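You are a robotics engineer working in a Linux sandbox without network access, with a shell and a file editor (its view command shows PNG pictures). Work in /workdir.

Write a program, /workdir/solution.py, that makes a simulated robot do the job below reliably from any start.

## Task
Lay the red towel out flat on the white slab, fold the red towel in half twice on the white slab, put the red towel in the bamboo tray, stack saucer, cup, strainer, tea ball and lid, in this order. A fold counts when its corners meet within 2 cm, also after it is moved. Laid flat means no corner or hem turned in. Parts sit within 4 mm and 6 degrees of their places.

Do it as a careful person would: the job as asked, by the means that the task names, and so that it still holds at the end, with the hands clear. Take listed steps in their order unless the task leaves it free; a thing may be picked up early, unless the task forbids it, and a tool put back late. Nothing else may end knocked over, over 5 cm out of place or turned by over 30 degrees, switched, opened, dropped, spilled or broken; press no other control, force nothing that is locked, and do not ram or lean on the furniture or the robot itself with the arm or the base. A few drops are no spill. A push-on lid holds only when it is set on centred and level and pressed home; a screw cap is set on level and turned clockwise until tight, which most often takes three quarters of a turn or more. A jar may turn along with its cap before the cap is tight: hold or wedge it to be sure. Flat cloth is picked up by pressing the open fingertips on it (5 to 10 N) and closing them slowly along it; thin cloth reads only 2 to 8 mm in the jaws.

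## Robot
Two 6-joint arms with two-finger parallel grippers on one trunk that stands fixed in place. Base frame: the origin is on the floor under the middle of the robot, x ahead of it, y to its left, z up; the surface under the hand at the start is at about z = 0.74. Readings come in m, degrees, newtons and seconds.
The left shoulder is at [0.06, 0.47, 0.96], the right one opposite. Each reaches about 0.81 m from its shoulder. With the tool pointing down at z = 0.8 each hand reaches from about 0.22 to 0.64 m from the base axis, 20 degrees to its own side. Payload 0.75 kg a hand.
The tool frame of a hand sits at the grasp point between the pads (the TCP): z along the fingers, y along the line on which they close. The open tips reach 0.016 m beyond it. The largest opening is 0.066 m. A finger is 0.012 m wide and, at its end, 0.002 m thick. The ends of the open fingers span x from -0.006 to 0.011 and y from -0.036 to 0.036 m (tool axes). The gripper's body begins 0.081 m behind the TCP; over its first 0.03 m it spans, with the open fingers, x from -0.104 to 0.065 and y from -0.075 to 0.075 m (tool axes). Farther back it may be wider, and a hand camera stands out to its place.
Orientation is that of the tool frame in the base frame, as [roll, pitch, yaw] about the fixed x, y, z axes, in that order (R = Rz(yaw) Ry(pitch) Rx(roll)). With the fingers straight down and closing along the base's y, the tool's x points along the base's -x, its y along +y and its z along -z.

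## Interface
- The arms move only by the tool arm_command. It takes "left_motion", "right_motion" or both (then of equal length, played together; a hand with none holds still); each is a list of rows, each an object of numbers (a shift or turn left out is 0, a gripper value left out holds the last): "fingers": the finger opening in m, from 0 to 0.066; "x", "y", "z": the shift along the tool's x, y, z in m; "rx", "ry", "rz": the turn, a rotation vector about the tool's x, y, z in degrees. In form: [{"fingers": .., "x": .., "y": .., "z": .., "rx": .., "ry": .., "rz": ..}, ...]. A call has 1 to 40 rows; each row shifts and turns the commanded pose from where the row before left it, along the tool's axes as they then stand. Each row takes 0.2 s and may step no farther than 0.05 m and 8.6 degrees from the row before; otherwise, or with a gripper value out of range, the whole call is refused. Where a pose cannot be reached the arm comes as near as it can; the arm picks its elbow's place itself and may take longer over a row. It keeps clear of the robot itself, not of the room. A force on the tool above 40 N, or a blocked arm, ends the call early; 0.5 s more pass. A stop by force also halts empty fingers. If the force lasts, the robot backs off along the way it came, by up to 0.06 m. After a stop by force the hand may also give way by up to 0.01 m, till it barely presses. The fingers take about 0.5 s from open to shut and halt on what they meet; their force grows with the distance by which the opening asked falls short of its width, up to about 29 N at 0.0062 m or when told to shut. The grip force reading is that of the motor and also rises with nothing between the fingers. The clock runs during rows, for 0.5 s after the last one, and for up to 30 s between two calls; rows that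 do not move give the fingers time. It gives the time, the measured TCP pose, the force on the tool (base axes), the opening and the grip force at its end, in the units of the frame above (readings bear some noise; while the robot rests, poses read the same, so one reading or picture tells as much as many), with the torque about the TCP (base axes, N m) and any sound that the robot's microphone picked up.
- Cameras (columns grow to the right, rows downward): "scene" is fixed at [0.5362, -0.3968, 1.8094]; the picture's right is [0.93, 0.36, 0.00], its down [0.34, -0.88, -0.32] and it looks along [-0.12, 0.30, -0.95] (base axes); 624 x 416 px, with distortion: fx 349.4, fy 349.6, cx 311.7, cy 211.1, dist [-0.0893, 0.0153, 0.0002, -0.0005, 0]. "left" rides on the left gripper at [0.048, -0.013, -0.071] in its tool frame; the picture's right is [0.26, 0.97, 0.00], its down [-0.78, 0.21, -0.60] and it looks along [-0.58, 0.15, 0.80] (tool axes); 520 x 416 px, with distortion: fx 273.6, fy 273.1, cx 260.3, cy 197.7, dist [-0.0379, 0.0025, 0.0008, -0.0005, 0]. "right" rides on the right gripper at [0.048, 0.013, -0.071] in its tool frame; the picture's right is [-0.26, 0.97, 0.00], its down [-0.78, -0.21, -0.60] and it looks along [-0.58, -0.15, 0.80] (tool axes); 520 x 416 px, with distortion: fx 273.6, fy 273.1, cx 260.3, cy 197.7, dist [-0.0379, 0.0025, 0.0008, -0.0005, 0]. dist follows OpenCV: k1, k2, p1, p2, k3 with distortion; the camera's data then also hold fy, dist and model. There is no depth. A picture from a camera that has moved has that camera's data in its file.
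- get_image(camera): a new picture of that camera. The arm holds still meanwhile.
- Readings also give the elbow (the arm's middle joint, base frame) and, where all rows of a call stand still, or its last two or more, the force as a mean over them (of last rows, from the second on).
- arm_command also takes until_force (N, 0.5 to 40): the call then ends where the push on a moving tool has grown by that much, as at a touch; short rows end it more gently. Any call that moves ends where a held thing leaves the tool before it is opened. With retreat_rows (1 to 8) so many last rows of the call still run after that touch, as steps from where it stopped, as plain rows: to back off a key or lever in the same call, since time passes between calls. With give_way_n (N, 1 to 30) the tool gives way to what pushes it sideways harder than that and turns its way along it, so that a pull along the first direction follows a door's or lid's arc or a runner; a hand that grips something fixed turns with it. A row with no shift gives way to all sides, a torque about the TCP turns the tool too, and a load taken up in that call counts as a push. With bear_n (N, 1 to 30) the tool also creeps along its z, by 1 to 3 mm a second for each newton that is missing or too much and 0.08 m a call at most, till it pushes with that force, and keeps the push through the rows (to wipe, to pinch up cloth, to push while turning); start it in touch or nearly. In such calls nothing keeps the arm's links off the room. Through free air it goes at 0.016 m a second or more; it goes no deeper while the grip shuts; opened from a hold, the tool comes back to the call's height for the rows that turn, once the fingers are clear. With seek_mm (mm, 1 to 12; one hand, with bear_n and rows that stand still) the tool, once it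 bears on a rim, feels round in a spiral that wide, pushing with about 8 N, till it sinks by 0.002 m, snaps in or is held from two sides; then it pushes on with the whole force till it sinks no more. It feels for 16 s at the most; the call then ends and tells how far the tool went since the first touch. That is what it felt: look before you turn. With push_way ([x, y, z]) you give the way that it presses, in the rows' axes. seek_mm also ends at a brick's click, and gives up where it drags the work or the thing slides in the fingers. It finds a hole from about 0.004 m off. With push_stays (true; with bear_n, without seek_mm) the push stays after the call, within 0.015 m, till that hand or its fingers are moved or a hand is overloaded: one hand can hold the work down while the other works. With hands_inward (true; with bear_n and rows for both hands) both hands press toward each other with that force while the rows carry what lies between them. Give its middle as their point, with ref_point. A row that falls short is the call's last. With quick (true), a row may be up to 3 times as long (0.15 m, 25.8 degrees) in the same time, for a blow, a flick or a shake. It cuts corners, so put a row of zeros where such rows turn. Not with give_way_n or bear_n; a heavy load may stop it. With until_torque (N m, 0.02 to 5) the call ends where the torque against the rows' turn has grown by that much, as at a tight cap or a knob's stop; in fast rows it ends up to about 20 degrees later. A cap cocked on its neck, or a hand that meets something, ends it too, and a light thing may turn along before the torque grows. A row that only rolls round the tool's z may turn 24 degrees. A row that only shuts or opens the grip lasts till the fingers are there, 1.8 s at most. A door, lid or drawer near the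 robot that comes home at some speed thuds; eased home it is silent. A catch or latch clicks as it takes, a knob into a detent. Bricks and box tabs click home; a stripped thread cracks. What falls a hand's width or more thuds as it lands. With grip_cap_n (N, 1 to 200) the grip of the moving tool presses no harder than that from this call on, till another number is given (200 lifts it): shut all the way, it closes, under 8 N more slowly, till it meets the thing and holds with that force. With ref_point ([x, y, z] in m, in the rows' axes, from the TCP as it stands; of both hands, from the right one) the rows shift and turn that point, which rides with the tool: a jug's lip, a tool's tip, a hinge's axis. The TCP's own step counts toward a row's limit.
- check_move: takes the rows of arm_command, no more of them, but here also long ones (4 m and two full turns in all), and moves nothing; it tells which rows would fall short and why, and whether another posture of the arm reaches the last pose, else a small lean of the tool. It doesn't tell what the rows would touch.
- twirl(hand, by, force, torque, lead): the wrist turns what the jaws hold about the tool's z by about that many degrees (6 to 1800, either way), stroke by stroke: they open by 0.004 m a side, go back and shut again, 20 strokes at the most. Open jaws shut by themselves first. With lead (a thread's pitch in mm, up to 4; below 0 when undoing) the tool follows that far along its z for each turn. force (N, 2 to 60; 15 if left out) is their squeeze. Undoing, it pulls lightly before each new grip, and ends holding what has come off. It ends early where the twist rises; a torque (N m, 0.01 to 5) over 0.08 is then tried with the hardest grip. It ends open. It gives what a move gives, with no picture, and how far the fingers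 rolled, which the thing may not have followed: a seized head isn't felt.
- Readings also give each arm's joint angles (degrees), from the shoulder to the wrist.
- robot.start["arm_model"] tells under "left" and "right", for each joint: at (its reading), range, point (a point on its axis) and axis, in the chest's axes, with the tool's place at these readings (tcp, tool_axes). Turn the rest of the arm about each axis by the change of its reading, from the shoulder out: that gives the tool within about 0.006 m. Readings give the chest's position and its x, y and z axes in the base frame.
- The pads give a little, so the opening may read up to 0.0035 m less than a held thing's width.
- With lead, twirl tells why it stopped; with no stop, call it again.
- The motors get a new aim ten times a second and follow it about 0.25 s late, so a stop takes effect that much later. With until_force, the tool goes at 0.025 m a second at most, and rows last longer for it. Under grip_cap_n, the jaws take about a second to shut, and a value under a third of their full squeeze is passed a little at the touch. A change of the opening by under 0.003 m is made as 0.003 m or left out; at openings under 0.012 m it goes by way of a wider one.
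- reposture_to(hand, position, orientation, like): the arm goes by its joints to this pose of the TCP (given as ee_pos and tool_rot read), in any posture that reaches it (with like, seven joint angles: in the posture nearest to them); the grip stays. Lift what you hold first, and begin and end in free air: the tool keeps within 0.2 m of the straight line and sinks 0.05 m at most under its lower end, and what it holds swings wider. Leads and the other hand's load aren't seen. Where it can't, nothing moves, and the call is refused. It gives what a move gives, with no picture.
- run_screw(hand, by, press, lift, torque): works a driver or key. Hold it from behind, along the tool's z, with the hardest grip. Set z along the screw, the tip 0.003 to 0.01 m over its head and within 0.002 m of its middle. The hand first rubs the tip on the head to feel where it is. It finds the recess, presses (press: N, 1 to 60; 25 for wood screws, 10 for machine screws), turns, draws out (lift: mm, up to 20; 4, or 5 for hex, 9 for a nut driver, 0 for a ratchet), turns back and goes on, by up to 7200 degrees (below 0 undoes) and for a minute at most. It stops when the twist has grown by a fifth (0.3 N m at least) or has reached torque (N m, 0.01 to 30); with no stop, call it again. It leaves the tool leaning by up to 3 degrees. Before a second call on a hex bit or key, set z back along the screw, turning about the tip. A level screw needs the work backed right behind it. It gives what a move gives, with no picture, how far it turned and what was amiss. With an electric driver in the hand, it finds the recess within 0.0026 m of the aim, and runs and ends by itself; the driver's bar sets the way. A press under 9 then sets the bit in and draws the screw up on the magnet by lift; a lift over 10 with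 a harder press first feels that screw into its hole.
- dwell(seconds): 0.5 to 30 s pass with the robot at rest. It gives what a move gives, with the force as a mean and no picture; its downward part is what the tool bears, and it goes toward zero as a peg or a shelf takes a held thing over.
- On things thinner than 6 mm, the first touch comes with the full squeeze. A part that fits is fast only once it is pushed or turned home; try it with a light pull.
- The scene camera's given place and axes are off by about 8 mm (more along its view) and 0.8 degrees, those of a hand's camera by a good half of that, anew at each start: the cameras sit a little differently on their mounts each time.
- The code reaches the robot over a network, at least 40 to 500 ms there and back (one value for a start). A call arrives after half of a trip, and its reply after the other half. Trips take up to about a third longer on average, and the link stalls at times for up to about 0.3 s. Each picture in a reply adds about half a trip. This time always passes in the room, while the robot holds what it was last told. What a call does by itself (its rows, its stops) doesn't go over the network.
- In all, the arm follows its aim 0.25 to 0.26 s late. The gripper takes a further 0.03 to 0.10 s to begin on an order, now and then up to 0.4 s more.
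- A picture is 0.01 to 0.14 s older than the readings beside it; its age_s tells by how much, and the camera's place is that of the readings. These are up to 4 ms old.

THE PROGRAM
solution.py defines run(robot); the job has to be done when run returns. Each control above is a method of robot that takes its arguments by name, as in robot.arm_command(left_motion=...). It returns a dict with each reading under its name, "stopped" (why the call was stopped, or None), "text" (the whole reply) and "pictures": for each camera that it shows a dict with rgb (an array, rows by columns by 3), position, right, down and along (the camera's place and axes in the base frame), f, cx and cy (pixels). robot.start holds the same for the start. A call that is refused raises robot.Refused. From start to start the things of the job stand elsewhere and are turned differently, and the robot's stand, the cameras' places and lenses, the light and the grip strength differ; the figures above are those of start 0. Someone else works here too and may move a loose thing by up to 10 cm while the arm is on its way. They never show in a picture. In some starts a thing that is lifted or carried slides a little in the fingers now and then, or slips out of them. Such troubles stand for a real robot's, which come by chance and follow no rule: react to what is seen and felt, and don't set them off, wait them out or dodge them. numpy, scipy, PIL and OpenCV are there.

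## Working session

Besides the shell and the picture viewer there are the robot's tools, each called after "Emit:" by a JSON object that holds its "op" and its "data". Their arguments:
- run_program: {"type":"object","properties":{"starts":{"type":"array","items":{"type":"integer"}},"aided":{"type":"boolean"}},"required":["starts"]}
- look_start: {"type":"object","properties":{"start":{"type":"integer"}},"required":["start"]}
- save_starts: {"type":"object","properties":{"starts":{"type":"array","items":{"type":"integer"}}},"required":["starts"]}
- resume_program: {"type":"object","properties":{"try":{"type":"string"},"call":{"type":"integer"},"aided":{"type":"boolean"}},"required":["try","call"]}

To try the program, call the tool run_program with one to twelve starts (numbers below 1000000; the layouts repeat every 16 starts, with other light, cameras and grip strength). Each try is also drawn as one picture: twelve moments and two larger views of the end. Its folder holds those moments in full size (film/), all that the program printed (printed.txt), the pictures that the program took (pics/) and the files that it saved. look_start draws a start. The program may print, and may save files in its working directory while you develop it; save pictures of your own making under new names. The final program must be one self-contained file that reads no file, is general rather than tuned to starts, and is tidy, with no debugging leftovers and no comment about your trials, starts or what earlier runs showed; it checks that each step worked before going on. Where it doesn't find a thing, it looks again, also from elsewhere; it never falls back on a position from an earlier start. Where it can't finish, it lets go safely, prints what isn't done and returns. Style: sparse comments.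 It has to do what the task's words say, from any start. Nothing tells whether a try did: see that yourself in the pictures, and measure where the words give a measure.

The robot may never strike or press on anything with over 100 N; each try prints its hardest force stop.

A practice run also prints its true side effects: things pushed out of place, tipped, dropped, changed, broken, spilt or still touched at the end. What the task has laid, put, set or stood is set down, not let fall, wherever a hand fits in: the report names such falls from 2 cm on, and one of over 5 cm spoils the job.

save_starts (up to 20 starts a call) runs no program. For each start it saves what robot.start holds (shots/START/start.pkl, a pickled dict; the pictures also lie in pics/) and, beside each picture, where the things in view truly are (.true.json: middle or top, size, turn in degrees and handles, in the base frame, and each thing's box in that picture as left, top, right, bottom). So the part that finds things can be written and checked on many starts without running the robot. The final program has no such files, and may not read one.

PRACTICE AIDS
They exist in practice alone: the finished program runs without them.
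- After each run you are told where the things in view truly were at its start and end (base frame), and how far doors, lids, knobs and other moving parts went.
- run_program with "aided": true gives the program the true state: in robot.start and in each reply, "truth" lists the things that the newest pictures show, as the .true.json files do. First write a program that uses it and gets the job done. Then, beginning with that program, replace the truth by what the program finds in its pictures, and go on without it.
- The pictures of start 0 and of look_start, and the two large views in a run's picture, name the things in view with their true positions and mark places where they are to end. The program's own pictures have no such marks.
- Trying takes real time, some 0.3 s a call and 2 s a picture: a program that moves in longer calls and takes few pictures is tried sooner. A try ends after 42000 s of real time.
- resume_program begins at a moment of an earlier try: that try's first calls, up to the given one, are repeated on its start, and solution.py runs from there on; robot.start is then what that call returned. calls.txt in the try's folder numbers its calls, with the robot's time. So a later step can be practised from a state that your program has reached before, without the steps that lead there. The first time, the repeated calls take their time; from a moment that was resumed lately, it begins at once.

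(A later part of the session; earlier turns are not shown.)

```bash
cd /workdir && cat src/fold.py src/main.py src/e54.py src/dev.py
```

```text
# ---------------------------------------------------------------- folding

TOWARD = -95.0      # heading in which the second fold is laid and drawn into the tray
ROLL = 36.0
V = dict(spin=-50, inset=0.024, lean=34, gap=0.045, N=4.5, hang=0.178, head=-175, roll=36, shut=2, deep=0.006, last=0, pivot=-114) #D


class Ridge:
    """A line of the towel across the heading yaw, which each hand pinches up at its place to the left of the middle."""

    def __init__(self, rig, middle, yaw, places, lean=0.0):
        self.rig, self.middle, self.yaw, self.places = rig, at(middle, rig.table), yaw, places
        self.tools, self.offsets = {}, dict.fromkeys(places, 0.0)
        for h, left in places.items():
            self.tools[h] = about_z(-np.radians(yaw)) @ h.lean(self.middle + left * direction(yaw + 90), yaw - np.copysign(90, left - 0.001), lean)

    def poses(self, ahead, height, roll=0.0):
        """The jaws stand across the line, and the fingers point back by roll."""
        poses = {}
        for h, left in self.places.items():
            p = self.middle + (ahead + self.offsets[h]) * direction(self.yaw) + left * direction(self.yaw + 90) + height * UP
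            poses[h] = p, h.ease(p, about_z(np.radians(self.yaw)) @ about_y(np.radians(roll)) @ self.tools[h], 2)
        return poses

    def move(self, path, **options):
        """Along a path of (way ahead, height, roll, gap). Cloth that shifts in the jaws may stop a call."""
        for _ in range(4):
            if self.rig.go({h: [(*self.poses(*point[:3])[h], point[3]) for point in path] for h in self.places}, **options):
                break
            path = path[min(np.argmin([abs(point[3] - h.gap) for point in path]) for h in self.places):]

    def lead(self, path, step=0.014, **options):
        draw(self.rig, [self.poses(*point) for point in path], step=step, **options)

    def aim(self, squares, size):
        """Centres each hand by the stripes of a towel of that size, as its own camera shows them."""
        steps, pitch = np.arange(-1, 1, 0.02), size / squares
        for h, (p, _) in self.poses(0, 0.003).items():
            top = Top(self.rig.look(h), p, 0.07, 0.001)
            inward = np.arange(-0.015, 0.02, 0.001)[:, None] * unit(at(self.middle - p, 0))
            spots = p + pitch * steps[:, None, None] * direction(self.yaw) + inward
            seen = top.value(top.cloth & top.shaped(top.seen, cv2.MORPH_ERODE, 0.002), spots) > 0.99
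            if seen.any():
                red = top.value(top.red, spots)
                pale = np.sum((np.median(red[seen]) - red) * seen, 1) / (seen.sum(1) + 3)
                off = wrap(steps[np.argmax(ndimage.uniform_filter1d(pale + np.roll(pale, 50), 8, mode='wrap'))] + (squares + 1) / 2, 1) * pitch
                self.offsets[h] += np.clip(off, -0.014, 0.014)
                print('   aim', h.name, round(off * 1000, 1), seen.mean().round(2)) #D

    def pinch(self, squares, size, gap, floor, least=0.0):
        """Gathers the cloth that lies in this gap. A pleat that jams the jaws is spread out and taken again."""
        hands = list(self.places)
        self.move([(0, height, 0, OPEN) for height in (0.07, 0.025)])
        for force in (V['N'], 3.0, 5.5, 4.0):
            self.rig.settle(hands, 0.003, height=0.005)
            self.aim(squares, size)
            self.move([(0, floor + 0.01, 0, gap)], step=0.006)
            self.rig.settle(hands, 0.0015, height=0.005)
            self.move([(0, floor, 0, gap)], step=0.005, free=False)
            for h in hands: print('   down', h.name, ((h.tip - h.goal[0]) @ about_z(np.radians(self.yaw)) * 1000).round(1), 'tilt %.0f' % np.degrees(np.arccos(-h.pose[1][2, 2]))) #D
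            closing = [(0, floor, 0, w) for w in (gap, *np.linspace(gap, 0.014, 7), 0, 0)]
            self.move(closing[:-2], press=force)
            for h in hands: self.rig.look(h, 'half shut') #D
            self.move(closing[-2:], press=V['shut'])
            print('   shut', [(h.gap, h.grip) for h in hands]) #D
            squeeze(self.rig, hands)
            self.show('pinched', []); print('   grip', [h.grip for h in hands]) #D
            if all(holds(h) and h.gap < 0.0052 for h in hands) and self.rig.right.gap > least:
                return
            self.move(closing[-3::-1], press=force)
            self.move([(0, 0.025, 0, gap), (0, 0.025, 0, OPEN)], step=0.012)
        raise Slip

    def hang(self, length, roll=0.0):
        """Lifts the ridge backward, which drags the front half clear of the table without curling it."""
        self.lead([(-back * length, up * length, back * roll) for back, up in ((0.06, 0.2), (0.27, 0.5), (0.54, 0.75), (0.77, 0.9), (0.85, 1.15))])

    def lay(self, end, yaw, length, rolls):
        """Swings the hanging cloth onto the table so that its hems trail, and draws it out to end."""
        self.middle, self.yaw = at(end, self.rig.table), yaw
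        self.lead([(-0.025 - length, length + rise, rolls[1]) for rise in (0.038, 0.028)], rest=3)
        self.show('hang', []) #D
        swing = [(ahead - length, length + rise, rolls[k]) for ahead, rise, k in ((-0.085, 0.031, 0), (-0.12, 0.031, 0), (0, -0.042, 1), (0.065, -0.085, 2))]
        self.lead(swing, 0.15, turn=20, quick=True)
        self.show('touch', []) #D
        self.lead(np.linspace(swing[-1], [0, 0.006, rolls[3]], 4)[1:])

    def steer(self, end, yaw, heights, roll):
        """Draws the ridge along the table to end, turning it to this heading on the way."""
        path = []
        for self.middle, self.yaw, height in zip(*(np.linspace(a, b, len(heights) + 1)[1:] for a, b in ((self.middle, end), (self.yaw, yaw))), heights):
            path.append(self.poses(0, height, roll))
        draw(self.rig, path, step=0.012, turn=4, free=False)

    def release(self):
        self.move([astride(out, 0.006 + rise, gap) for gap, out, rise in
                   ((0.012, 0, 0), (0.03, 0, 0), (0.03, 0.018, 0.002), (0.03, 0.036, 0.01), (0.03, 0.042, 0.06))], step=0.01, free=False)

    def show(self, tag, hands=True): #D
        layers(self.rig, tag, self.middle, self.yaw) #D
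        for h in (self.places if hands is True else hands): self.rig.look(h, tag) #D


def astride(ahead, height, gap):
    """The rolled jaws with their lower fingertip there."""
    return ahead - np.cos(np.radians(ROLL)) * gap / 2, height + np.sin(np.radians(ROLL)) * gap / 2, ROLL, gap


def folded(rig, size, yaw):
    """The towel as it lies, if it has this size all along its sides."""
    sheet = Sheet(stand_back(rig), size, yaw)
    good = np.abs(sheet.excess - 0.005).max() < 0.0075
    print('CHECK', good, (sheet.excess * 1000).round().astype(int).tolist()); t = layers(rig, 'FOLD', sheet.middle, sheet.yaw, False) #D
    if t: good = t < 26; sides(rig, sheet) #D
    if not good:
        raise Slip
    return sheet


def first_fold(rig, corners):
    """Pinches the towel up at the middles of its short edges and lays it down toward the robot."""
    middle, yaw, width = edge_between(corners[:2].mean(0), corners[2:].mean(0))
    ridge = Ridge(rig, middle, yaw + 180, {h: (0.027 - width / 2) * h.side for h in rig.hands})
    layers(rig, 'flat', ridge.middle, ridge.yaw) #D
    ridge.pinch(6, SHORT, 0.047, 0.001)
    ridge.places = {h: left - 0.006 * h.side for h, left in ridge.places.items()}
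    ridge.hang(0.125)
    ridge.lay([0.355, middle[1]], 180.0, 0.125, (0, 0, 0, ROLL))
    ridge.release()
    return folded(rig, (LONG, SHORT / 2), 0.0)


def second_fold(rig, strip):
    centre = at([near_hem(rig) + 0.155, -0.085], rig.table)
    slide(rig, (strip.middle, strip.yaw), (centre, V['spin']), {h: (0, 0.13 * h.side) for h in rig.hands})
    strip = Sheet(stand_back(rig), (LONG, SHORT / 2), V['spin'])
    layers(rig, 'spun', strip.middle, strip.yaw - 90, False) #D
    ridge = Ridge(rig, strip.middle, strip.yaw - 90, {h: (V['inset'] - SHORT / 4) * h.side for h in rig.hands}, V['lean'])
    ridge.pinch(9, LONG, V['gap'], 0.005, 0.0027)
    ridge.places = {h: left - 0.003 * h.side for h, left in ridge.places.items()}
    ridge.lead([(0, 0.035, 0)])
    ridge.show('raised') #D
    ridge.hang(V['hang'], 28)
    ridge.lay([0.33, min(-0.01, rig.border - 0.19)], V['head'], V['hang'], (36, 24, 12, V['last']))
    ridge.show('laid', []) #D
    ridge.steer(at([0.405, -0.125], rig.table), V['pivot'], [0.007] * 4, V['last'])
    ridge.move([(gap / 2, 0.007, 0, gap) for gap in (0.012, 0.03, 0.05)] + [(0.025, 0.08, 0, 0.05)], step=0.012, free=False)
    ridge.show('freed') #D
    return folded(rig, (SHORT / 2, LONG / 2), ridge.yaw), ridge


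def stow(rig, packet, ridge):
    """Takes the packet by its raised fold and draws it into the tray over the near rim."""
    centre, yaw = find_tray(rig)
    ridge = Ridge(rig, ridge.middle - V['deep'] * direction(ridge.yaw), ridge.yaw, {rig.right: 0.0})
    path = [astride(0.8 * gap, 0.004, gap) for gap in np.linspace(0.04, 0.012, 5)]
    ridge.move([astride(0.04, height, 0.04) for height in (0.07, 0.015)])
    rig.settle([rig.right], 0.002)
    ridge.move([astride(0.04, 0.004, 0.04)], step=0.005, free=False)
    ridge.show('before') #D
    ridge.move(path, step=0.006, free=False)
    ridge.show('half shut') #D
    ridge.move([astride(0.002, 0.006, 0)] * 2, free=False)
    ridge.show('shut') #D
    ridge.steer(centre - 0.2 * direction(yaw), yaw, (0.02, 0.035, 0.05, 0.05), ROLL)
    ridge.show('entry') #D
    ridge.middle = centre
    ridge.lead([(-0.04, 0.05, ROLL), (0.02, 0.04, ROLL), (0.08, 0.014, ROLL)])
    ridge.show('down') #D
    ridge.middle = centre + 0.08 * direction(yaw) + 0.008 * UP
    ridge.release()
    return folded(rig, (SHORT / 2, LONG / 2), yaw)


# ---------------------------------------------------------------- the job

def put_towel_away(rig):
    """Lays the towel flat, folds and stows it, and starts over whenever a step has not come out well."""
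    was_flat = False
    for _ in range(12):
        if rig.last['clock'] > LIMIT: break #D
        try:
            folded_before, was_flat = was_flat, False
            slide_tray(rig, aside(rig), 0.025)
            corners = flatten(rig, folded_before)
            t = truth(rig, reply=rig.seen); print('FLAT', t and t['lies_open'], t and t['top_z'], rig.last['clock']) #D
            was_flat = True
            return stow(rig, *second_fold(rig, first_fold(rig, corners)))
        except (Slip, Trouble):
            failed(rig) #D
            put_down(rig)
    raise Trouble('the towel did not come out neatly folded')

LIMIT = 330
def job(rig):
    survey(rig); park(rig)
    home = slide_tray(rig, aside(rig), 0.02)
    put_towel_away(rig)
    slide_tray(rig, home, 0.012); stand_back(rig)
    layers(rig, 'RESULT', home[0], home[1], False)

import pickle
np.set_printoptions(precision=4, suppress=True, linewidth=200)
LOG, MOVES = [], []
def truth(rig, name='red towel', reply=None):
    for t in (reply or rig.last).get('truth') or []:
        if t['name'] == name: return t
import sys
_look = Rig.look
def look(self, hand=None, tag=None):
    if tag is None:
        f, names = sys._getframe(1), []
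        while f and len(names) < 8:
            if not f.f_code.co_name.startswith('<'): names.append(f.f_code.co_name)
            f = f.f_back
        tag = next(n for n in names if n not in ('overview', 'stand_back', 'hover', 'see_end', 'look_past'))
    else: names = ['']
    v = _look(self, hand); LOG[-1].update(p=v.p, R=v.R, tag=tag, table=self.table)
    if names[0] == 'overview': tell(self, '%s #%d' % (tag, len(LOG) - 1))
    return v
Rig.look = look
def picture(self, cam):
    self.seen = self.robot.get_image(camera=cam); pic = self.seen['pictures'][cam]
    LOG.append(dict(tag='', cam=cam, pic=dict(pic, rgb=cv2.imencode('.jpg', pic['rgb'], [cv2.IMWRITE_JPEG_QUALITY, 93, cv2.IMWRITE_JPEG_SAMPLING_FACTOR, cv2.IMWRITE_JPEG_SAMPLING_FACTOR_444])[1]), truth=self.seen.get('truth'), q={h.name: h.q.copy() for h in self.hands}, gap={h.name: h.gap for h in self.hands}, off={h.name: h.offset.copy() for h in self.hands}, clock=self.last['clock'], call=len(MOVES)))
    return pic
Rig.picture = picture
_send = Rig.send
def send(self, tracks, **o):
    n = len(next(iter(tracks.values())))
    least = min(space(*(h.balls(*h.forward((tracks[h][k][0] if h in tracks else h.q) + h.offset), (tracks[h][k][1] if h in tracks else None) or h.gap) for h in self.hands)) for k in range(n - 1, -1, -2))
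    if least < 0.012: print('!! hands %.0f mm apart' % (least * 1000), self.last['clock'])
    ok = _send(self, tracks, **o)
    MOVES.append({h.name: dict(aim=h.aim.copy(), goal=h.goal[0], order=h.order.copy(), q=h.q.copy(), F=h.force.copy(), gap=h.gap, moved=h in tracks, tip=h.tip) for h in self.hands} | dict(ok=ok, stopped=self.last['stopped'], clock=self.last['clock'], text=self.last['text'], n=len(next(iter(tracks.values()))), o=o))
    if not ok and not o.get('until_force') and 'held thing' not in str(self.last['stopped']): print('!! call not played', self.last['clock'], self.last['stopped'], [l for l in self.last['text'].split('\n') if 'short' in l])
    return ok
Rig.send = send
def state(rig, tag, h=None):
    s = '%-8s t=%.0f ' % (tag, rig.last['clock'])
    for k in ([h] if h else rig.hands):
        s += '%s %s gap %.4f F %s | ' % (k.name[0], k.tip, k.gap, k.force)
    print(s)
def towel(rig, tag, show=True):
    rig.look(None, tag)
    t = truth(rig, reply=rig.seen)
    if t and show: print('  towel', tag, t['own_corners'], t['lies_open'], t['top_z'], {k: v for k, v in t.items() if k not in ('name', 'centre', 'corners', 'own_corners', 'lies_open', 'top_z', 'box')} or '')
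    return t
def save(**extra):
    pickle.dump(dict(pics=LOG, moves=MOVES, **extra), open('log.pkl', 'wb'))

def mine(rig, p):
    s = np.array(truth(rig, 'white slab', rig.start0)['top'])
    return (np.array(p) - s) @ about_z(rig.slab_yaw).T + rig.slab
def corners_now(rig, tag, show=True):
    t = towel(rig, tag, False); c = mine(rig, t['own_corners'])
    if show: print('  towel', tag, (c * 1000).round().astype(int).tolist(), t['lies_open'], t['top_z'])
    return c
def keep(rig):
    return dict(border=rig.border, table=rig.table, slab=rig.slab, slab_yaw=rig.slab_yaw, scene=rig.scene, hands={h.name: (h.offset, h.shift, h.mount, h.fingers) for h in rig.hands},
                white={h.name if h else 'scene': w for h, w in rig.white.items()})
def resume(rig, run):
    if len(run) == 3:
        import glob
        key = lambda st: np.round(st['pictures']['scene']['position'] if 'scene' in st.get('pictures', {}) else rig.robot.get_image(camera='scene')['pictures']['scene']['position'], 4).tolist()
        me = key({})
        run = next(d.split('/')[-2] for d in glob.glob(f'/workdir/runs/{run}_start*/log.pkl') if key(pickle.load(open(d, 'rb'))['start0']) == me)
    S = pickle.load(open(f'/workdir/runs/{run}/log.pkl', 'rb'))
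    rig.start0 = S.get('start0', S['start']); S = S['state']
    rig.table, rig.slab, rig.slab_yaw, rig.scene = S['table'], S['slab'], S['slab_yaw'], S['scene']
    rig.white = {None: S['white']['scene']}; rig.border = S.get('border') or rig.slab[1] + 0.24
    for h in rig.hands:
        h.offset, h.shift, h.mount, h.fingers = S['hands'][h.name]; rig.white[h] = S['white'][h.name]

def run(robot):
    dog = threading.Timer(float(open('/workdir/dog.txt').read()), lambda: (save(start=robot.start, start0=rig.start0, state=keep(rig)), os._exit(3))); dog.daemon = True; dog.start()
    rig = Rig(robot); rig.start0 = robot.start
    try: job(rig)
    except Trouble as e: print('TROUBLE', e)
    finally: save(start=robot.start, start0=rig.start0, state=keep(rig))

def variant():
    lines = open('/workdir/variant.txt').read().strip().split('\n')
    open('/workdir/variant.txt', 'w').write('\n'.join(lines[1:]) + '\n')
    print('VARIANT', lines[0]); return eval(lines[0])
def spreadof(rig, tag):
    t = towel(rig, tag, False); c = mine(rig, t['own_corners'])
    d = max(dist(a, b) for a in c for b in c)
    print('  %s spread %.0f' % (tag, d * 1000), ((c - at(c.mean(0), rig.table)) * 1000).round().astype(int).tolist(), 'at', c.mean(0)[:2].round(3), t['lies_open'], t['top_z'])
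    return c, mine(rig, t['corners'])
def press_open(rig, hands, to=0.064, force=3):
    down = {h: h.aim for h in hands}
    rig.send({h: [(h.pushing(-force * UP), o) for o in np.linspace(0, to, int(to / 0.008) + 1)] for h in hands}, free=False)
    for h in hands: h.aim = down[h]
    rig.go({h: (h.goal[0] + 0.05 * UP,) for h in hands}, step=0.015)
def audit(rig, path, gap=0.01):
    L, R = rig.hands
    print('  audit', [('' if all(h.reaches(*p[h][:2], 1) for h in p) else 'X', round(space(*(h.balls(*p[h][:2], gap) for h in rig.hands)) * 1000),
          round(min((b[0][:, 2] - b[1])[:14].min() - rig.table for b in (h.balls(*p[h][:2], gap) for h in rig.hands)) * 1000)) for p in path])
    return path
def true_tray(rig):
    rig.look(None, 'tray'); t = truth(rig, 'towel tray', rig.seen)
    return at(mine(rig, t['top']), rig.table), wrap(t['yaw'] + 90 + np.degrees(rig.slab_yaw), 180)
def off_truth(rig, part, foot, axis):
    t = truth(rig, {'saucer': 'green saucer', 'cup': 'green tea cup', 'strainer': 'tea strainer', 'tea ball': 'pressed tea ball', 'lid': 'green cup lid'}[part.name], rig.seen)
    return '' if not t else 'T%s t%d' % (((foot + axis * part.height / 2 - mine(rig, t['centre'])) * 1000).round(1), t['tilt'])
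def tea_report(rig):
    T = {t['name']: t for d in LOG for t in d['truth'] or []}
    c = [np.array(T[n]['centre']) for n in ('green saucer', 'green tea cup', 'tea strainer', 'pressed tea ball', 'green cup lid')]
    print('TEA', [('%.1f' % (dist(c[a], c[b]) * 1000), '%.0f' % ((c[a][2] - c[b][2]) * 1000)) for a, b in ((1, 0), (2, 1), (3, 2), (4, 2))], rig.last['clock'])
import builtins, io
_out = open('mine.txt', 'w')
def print(*a, **k):
    builtins.print(*a, **k, file=_out); _out.flush()
    if str(a[0]).startswith(('TEA', 'TROUBLE', 'RESULT')): builtins.print(*a, **k)
def tell(rig, tag):
    t = truth(rig, reply=rig.seen)
    if t: print('  [%s t=%.0f]' % (tag, rig.last['clock']), ((mine(rig, t['own_corners']) - rig.table * UP) * 1000).round().astype(int).tolist(), 'open', t['lies_open'], 'top', t['top_z'])
    return t

def from_corner(rig, p):
    t = truth(rig, reply=rig.seen)
    if not t: return ''
    d = np.linalg.norm(mine(rig, t['own_corners']) - p, axis=1); return 'T c%d %.0f' % (d.argmin(), d.min() * 1000)
def held_corners(rig):
    if not rig.robot.start.get('truth'): return ''
    rig.look(None, 'taut'); return [from_corner(rig, h.tip) for h in rig.hands]
import threading, os
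def layers(rig, tag, origin, yaw, fresh=True):
    if not rig.robot.start.get('truth') and not rig.seen.get('truth'): return
    if fresh: rig.look(None, tag)
    t = truth(rig, reply=rig.seen)
    if not t: return print('  ', tag, 'hidden')
    c = mine(rig, t['own_corners']); A = np.array([direction(yaw), direction(yaw + 90), UP]).T
    f = lambda p: ((p - at(origin, rig.table)) @ A * 1000).round().astype(int).tolist()
    d = lambda a, b: round(np.linalg.norm(c[a] - c[b]) * 1000)
    print(tag, 't=%.0f' % rig.last['clock'], 'pairs', d(0, 1), d(2, 3), 'cross', d(0, 3), d(1, 2), 'all', max(d(a, b) for a in range(4) for b in range(4)), f(c), *(['hands', f(rig.left.tip), f(rig.right.tip), rig.left.gap, rig.right.gap] if fresh else []))
    return max(v for v in (d(0, 1), d(2, 3), d(0, 3), d(1, 2), 1) if v < 300)
def close_look(rig, tag, middle, yaw, width):
    spots = {h: at(middle + 0.015 * direction(yaw) + h.side * max(width / 2, 0.1) * direction(yaw + 90), rig.table + 0.09) for h in rig.hands}
    rig.go({h: (h.goal[0], h.ease(h.goal[0], tool(yaw)), OPEN) for h in rig.hands}, turn=7)
    rig.go({h: (p, h.ease(p, tool(yaw)), OPEN) for h, p in spots.items()}, rest=1)
    for h in rig.hands: rig.look(h, tag)
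def pile(rig, tag, yaw, fresh=True):
    if not rig.robot.start.get('truth') and not rig.seen.get('truth'): return
    if fresh: rig.look(None, tag)
    t = truth(rig, reply=rig.seen)
    if t:
        c = mine(rig, t['own_corners']); layers(rig, tag, c.mean(0), yaw, False); print('      at', (c.mean(0)[:2] * 1000).round(), 'top', t['top_z'], 'gap', rig.right.gap)
def lowest(rig, h):
    t = truth(rig, reply=rig.seen)
    return t and 'T %.3f' % (h.tip[2] - mine(rig, t['own_corners'])[:, 2].min())
def sides(rig, sheet):
    if dist(*sheet.corners[[0, 3]]) < 0.3: return
    ps = {h: (sheet.corners[k], tool(-90 * h.side + 20 * h.side, 35)) for h, k in zip(rig.hands, (0, 3))}
    rig.go({h: (p - 0.06 * R[:, 2] + 0.02 * UP, h.ease(p, R), OPEN) for h, (p, R) in ps.items() if h is rig.right})
    rig.look(rig.right, 'side')

import traceback
LIMIT = 9e9
def failed(rig):
    print('FAILED', repr(sys.exc_info()[1]), [l.split(' in ')[-1] + l.split(',')[1][5:] for l in traceback.format_exc().split('\n') if 'File' in l][1:], rig.last['clock'])
```

```bash
cd /workdir && cat t3.py corners.py sum.py dry.py ed.py f1.py f2.sh lib.py
```

```text
exec(open('lib.py').read())
O=pickle.load(open('corners.pkl','rb'));rows=[]
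def sharp(top,guess,out):
    line=max(top.outlines(),key=len)
    near=(np.linalg.norm(line-guess,axis=1)<0.045)
    if not near.any(): return None
    k=int(np.argmax(np.where(near,line@out,-9)))
    ks=(k+np.arange(-5,6))%len(line)
    seen=top.value(top.open,line[(k+np.arange(-25,26))%len(line)]).min()
    return [angles_of(line,s)[ks].min() for s in (6,12,24,40)]+[seen]
for o in O:
    top,c=o['top'],o['c'];p=at(c,top.origin[2])
    k=next((k for k in find_corners(top) if dist(k.point,c)<0.045 and k.flaws[0]<1.3),None)
    inside=float(top.value(ndimage.distance_transform_edt(top.cloth|~top.open),p[None])[0])
    s=sharp(top,p,direction(45+90*o['k']))
    short=[(LONG if dist(c,b)>0.32 else SHORT)-dist(c,b) for b in o['C'][[1,3]]]
    if s: rows.append((o,k,inside,s,short))
far=[r for r in rows if (r[0]['k'] in (0,3))==(sys.argv[1]=='far')]
far.sort(key=lambda r:-r[3][2]); print(len(far))
ims=[];lab=[]
a,b=map(int,sys.argv[2:4])
for o,k,inside,s,short in far[a:b]:
    top=o['top'];im=np.ascontiguousarray(np.clip(top.rgb.astype(np.float32)*225,0,255).astype(np.uint8)[105:195,105:195,::-1]);im=cv2.resize(im,None,fx=2,fy=2)
    cv2.circle(im,(90,90),3,(0,255,0),1);im=np.ascontiguousarray(im[::-1,::-1])
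    cv2.putText(im,'e%s z%.0f s%.0f,%.0f%s'%(k and '%.0f'%(k.ear*1e3),o['c'][2]*1e3,short[0]*1e3,short[1]*1e3,'' if s[4]>0.99 else ' H'),(2,175),0,0.42,(255,0,0),1)
    ims.append(im);lab.append('%.0f %.0f %.0f %.0f'%tuple(s[:4]))
mont(ims,'v/m.png',10,1,labels=lab)
exec(open('lib.py').read())
import glob,os
out=pickle.load(open('corners.pkl','rb')) if os.path.exists('corners.pkl') else []
done={o['run'] for o in out}
for f in sorted(sum((glob.glob(f'runs/{a}_start*') for a in sys.argv[1:]),[])):
    r=f.split('/')[1]
    if r in done: continue
    D=load(r);n=0
    for i,d in enumerate(D['pics']):
        if d['tag']!='close_corners': continue
        k=(0,2,1,3)[n%4];n+=1
        t=next(t for t in d['truth'] if t['name']=='red towel'); C=D['mine'](t['own_corners']); z=D['state']['table']
        j=int(np.argmax(C@direction(45+90*k)));c=C[j]
        top=Top(d['v'],at(c,z+0.001),0.15,0.001); top.cloth; top.open; top.view=None; top.rgb=top.rgb.astype(np.float16); top.red=top.red.astype(np.float32)
        out.append(dict(run=r,i=i,k=k,top=top,c=c-z*UP,C=np.roll(C,-j,0),cam=d['p']-z*UP,t=d['clock']))
pickle.dump(out,open('corners.pkl','wb'));print(len(out))
import sys,re,glob
r=sys.argv[1]; ds=[f'runs/{r}_start{s}' for s in sys.argv[2:]] or sorted(glob.glob(f'runs/{r}_start*'),key=lambda d:int(d.split('start')[1]))
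for d in ds:
    o=[]
    for l in open(d+'/mine.txt'):
        l=l.rstrip(); m=lambda p:re.search(p,l)
        if x:=m(r'^   end \[.*T (c\d \d+)'): pass
        elif x:=m(r'hangs (\S+) (?:T )?(\S+)'): o.append('H'+x[1][2:4])
        elif x:=m(r'taut (\S+)(.*)'): o.append('taut%s(%s)'%(x[1][2:],','.join(a+':'+b for a,b in re.findall(r'c(\d) (\d+)',x[2]))))
        elif x:=m(r'pinch.*gap (\S+)'):
            if not 0.0007<float(x[1])<0.016: o.append('miss')
        elif x:=m(r'\[smooth #(\d+).*open (\S+)'): o.append('%.0f'%(float(x[2])*100))
        elif x:=m(r'HEM (\d)'): o.append('S'+x[1])
        elif x:=m(r'^   corner (\d) (None|\(np.float64\([\d.]+|\([\d.]+)'):
            e=re.search(r'[\d.]+$',x[2]); 
            if not e or float(e[0])>7: o.append('k%s:%s'%(x[1],'%.0f'%float(e[0]) if e else '-'))
        elif x:=m(r'^(FOLD) t=(\d+) pairs (\d+) (\d+) cross (\d+) (\d+) all (\d+)'): o.append('FOLD(%s)'%' '.join(v for v in x.groups()[2:7] if int(v)<300))
        elif x:=m(r'^FAILED (.*?) \[(.*)\] (\d+)'): o.append('<X %s%s %s>\n  '%(x[1].replace('Slip()',''),'/'.join(w.split()[0].strip("'") for w in x[2].split(', ')),x[3]))
        elif m(r'^(FLAT|FAILED|TROUBLE|RESULT|TEA|CHECK)|TURN|SLIP|^!!'): o.append('<'+re.sub(r"np.float64|array|'|Slip\(\) ",'',l.strip())[:(8 if 'SLIP' in l else 90)]+'>')
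    print('==',d.split('start')[1],' '.join(o))
import pickle,sys,traceback,types
SRC=list('' if l.endswith('#D') and not l.startswith('V =') else l for n in 'base cam calib cloth towel flat tray fold'.split() for l in open(f'src/{n}.py').read().split('\n')); exec('\n'.join(SRC))
start=pickle.load(open('shots/0/start.pkl','rb'))
W={}; NOW={}
def send(self,tracks,free=True,gain=1,**o):
    st=[f for f in traceback.extract_stack() if f.name not in('send','go','draw','<module>','lead','settle','move_jaws','<lambda>')]
    key=NOW['case']+' '+'/'.join(f.name for f in st[-2:])+' '+SRC[st[-1].lineno-1].strip()[:44]*(st[-1].filename=='<string>') if st else ''; w=W.setdefault(key,[1,99,1,1,0])
    for steps in zip(*tracks.values()):
        for h,(q,g) in zip(tracks,steps):
            h.q=h.aim=h.order=h.slack=q
            if g is not None: h.gap=max(g,0.003)
        B=[h.balls(*h.pose,h.gap) for h in self.hands]
        w[0]=min(w[0],space(*B)); w[1]=min([w[1]]+[np.degrees(min((h.q-LOW).min(),(HIGH-h.q).min())) for h in tracks])
        for c,r in B:
            w[2]=min(w[2],(np.hypot(np.maximum(c[:,0]-0.185,0),np.maximum(c[:,2]-0.833,0))-r).min()); w[3]=min(w[3],(c[:,2]-r)[np.r_[:14,22]].min()-0.74)
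        w[4]=max([w[4]]+[np.degrees(np.arccos(min(-h.pose[1][2,2],1))) for h in tracks])
    return True
squeeze=lambda *a:None; Rig.send=send; Hand.pushing=lambda s,q,f:q
Rig.fingers=lambda s,hs,o,**k:[setattr(h,'gap',o) for h in hs]
Rig.look=lambda *a:None
def fake(c,yaw,size=(LONG,SHORT),waist=(0,0)):
    k=np.array([at(c,0.74)+a*size[1]/2*direction(yaw)+b*size[0]/2*direction(yaw+90) for a,b in((1,1),(-1,1),(-1,-1),(1,-1))])
    return types.SimpleNamespace(corners=k,middle=k.mean(0),depth=size[1]-waist[0],yaw=yaw,share=1,lack=np.zeros(4),waist=waist,lines=[((a+b)/2,unit(b-a)) for a,b in zip(k,np.roll(k,-1,0))])
see_corner=lambda rig,h,guess,*a:guess
def see_end(rig,c,ends,r): NOW['end']=edge_between(*ends); return ends
see_edge=lambda *a:0.0
hang_length=(lambda f:lambda rig,h:(rig.go({other(rig,h): carry(other(rig,h), [0.36, 0.4 * -h.side, rig.table + 0.24], 35, 100 * h.side)}),NOW['len'])[1])(0)
_slide=slide
def slide(rig,a,b,s): NOW['slid']=b; _slide(rig,a,b,s)
def stand_back(rig): park(rig); return sys._getframe(1).f_code.co_name
def Sheet(tag,size=(LONG,SHORT),yaw=0):
    if size==(LONG,SHORT): return fake(*NOW['slid'],size)
    return fake(*NOW['slid'],size) if yaw==V['spin'] else fake([0.402,lane(rig)],0,size)
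def folded(rig,size,yaw): park(rig); return Sheet('',size,yaw)
Top=lambda *a:None; Ridge.aim=lambda *a:None
find_corners=lambda t:[]
end_of=lambda rig,top,way:(NOW['guess'],-way)
_te=take_end
def take_end(rig,h,g,w): NOW['guess']=g; _te(rig,h,g,w)
find_tray=lambda rig:(rig.go({rig.right: (*carry(rig.right, aside(rig)[0] + [-0.08, 0, 0.33], 0, 0), OPEN)}),aside(rig))[1]
for sx,sy,b in ((0.448,-0.02,0.24),(0.448,0.03,0.145),(0.448,0.08,0.2),(0.498,-0.07,0.23),(0.498,0.08,0.24)):
    rig=Rig(types.SimpleNamespace(start=start)); rig.slab=np.array([sx,sy,0.74]); rig.border=sy+b; NOW['case']=''; park(rig); W.clear(); print('==',sx,sy,b)
    c=np.array([near_hem(rig)+0.135,lane(rig),0.74]); s=fake(c,0); L,R=rig.hands
    def held(h): pinch(rig,{h:straddling(rig,h,c-[0.1,0,0],direction(0))}); return h
    def diag(h,l): NOW['len']=l; NOW['guess']=c-[0.05,0,0]; take_diagonal(rig,held(h))
    def lay(): [setattr(h,'gap',0.002) for h in rig.hands]; lay_out(rig)
    cases={'fold':lambda:stow(rig,*second_fold(rig,first_fold(rig,s.corners)))}
    if sys.argv[1:]:
        cases={**{'hem%d%s'%(k,'L'*(w>0)):lambda k=k,w=w:sweep_out(rig,fake(c,0,waist=(w,0)),k,0.002) for k in range(7) for w in (0,0.04)},'close':lambda:close_corners(rig,s),'iron':lambda:iron(rig,s.corners,0.01),
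          'square':lambda:square_up(rig,fake(c,20)),'diagL':lambda:diag(L,0.44),'diagR':lambda:diag(R,0.33),'lay':lay,
          **{'pull%d'%a:lambda a=a:pull(rig,fake(c-0.04*direction(a),0),0.04*direction(a)) for a in range(0,360,45)}}
    for NOW['case'],f in cases.items():
        try: f()
        except (Trouble,Slip): print(NOW['case'],traceback.format_exc()[-300:])
        rig.go({h:(at(h.tip,max(h.tip[2],0.88)),None,OPEN) for h in rig.hands}); park(rig)
    for k,w in W.items():
        if w[0]<0.012 or w[1]<0.3 or w[2]<0.012 or w[3]<0.02 or w[4]>66: print('  %-75s apart %.0f joint %.1f stand %.0f low %.0f tilt %.0f'%(k,w[0]*1e3,w[1],w[2]*1e3,w[3]*1e3,w[4]))
class F:
    def __init__(s,n): s.n=n if '.' in n else f'/workdir/src/{n}.py'; s.s=open(s.n).read()
    def cut(s,a,b,new=''):
        i=s.s.index(a); j=s.s.index(b,i) if b else len(s.s); s.s=s.s[:i]+new+s.s[j:]; return s.w()
    def rep(s,a,b):
        assert a in s.s,a; s.s=s.s.replace(a,b); return s.w()
    def w(s): open(s.n,'w').write(s.s); return s
import glob,sys,re,numpy as np
for pat in sys.argv[1:]:
  for f in sorted(glob.glob(f'runs/{pat}_start*/mine.txt')):
    cur=None
    for l in open(f):
        m=re.match(r'(flat|pinched|hang|touch|FOLD) t=(\d+).*?(\[\[.*?\]\])(?: hands (\[.*?\]) (\[.*?\]) (\S+) (\S+))?',l)
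        if not m: continue
        c=np.array(eval(m[3]))
        if m[1]=='flat': cur={}; near=list(np.argsort(-c[:,0])[:2])
        if cur is None: continue
        cur[m[1]]=(c,np.mean([eval(m[4]),eval(m[5])],0) if m[4] else 0,m[6],m[7])
        if m[1]=='FOLD' and 'hang' in cur:
            for k in near:
                o=3-k; H=cur['hang']
                print(f[5:-9],m[2],'flat',cur['flat'][0][k],'z far',cur['flat'][0][o][2],'| hang',(H[0][k]-H[1])[[0,2]].astype(int),(H[0][o]-H[1])[[0,2]].astype(int),'dy',abs(H[0][o][1])-abs(H[0][k][1]),'| touch',cur['touch'][0][k]-cur['touch'][0][o] if 'touch' in cur else '','| end %.0f'%np.linalg.norm(c[k]-c[o]),H[2],H[3])
            cur=None
for r in "$@"; do grep -v "sheet\|\[job\|\[second\|\[folded\|tray\|^touch\|^freed\|^before\|^half\|^shut\|^rim\|^down\|FAILED" runs/${r}_start*/mine.txt | sed 's/hands \[[^]]*\]//' | cut -c1-200; done
import pickle,json,time,sys
exec(''.join(open(f'src/{n}.py').read() for n in 'base cam calib cloth towel flat tray parts'.split()))
np.set_printoptions(precision=4, suppress=True, linewidth=200)
from mont import mont
def load(run):
    D=pickle.load(open(f'runs/{run}/log.pkl','rb')); S=D['state']
    for d in D['pics']:
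        if d['pic']['rgb'].ndim<3: d['pic']['rgb']=cv2.imdecode(d['pic']['rgb'],1)
        if 'p' in d:
            v=View(d['pic']); v.p,v.R=d['p'],d['R']; v.white=S['white'][d['cam']]; v.clear=np.ones(v.rgb.shape[:2],np.uint8); v.hand=d['cam']!='scene'
            if d['cam']!='scene': v.clear[S['hands'][d['cam']][3]]=0
            d['v']=v
    s0=np.array(next(t for t in D['start0']['truth'] if t['name']=='white slab')['top'])
    D['mine']=lambda p:(np.array(p)-s0)@about_z(S['slab_yaw']).T+S['slab']
    D['T']={t['name']:t for d in D['pics'][::-1] for t in d['truth'] or []}
    return D
```

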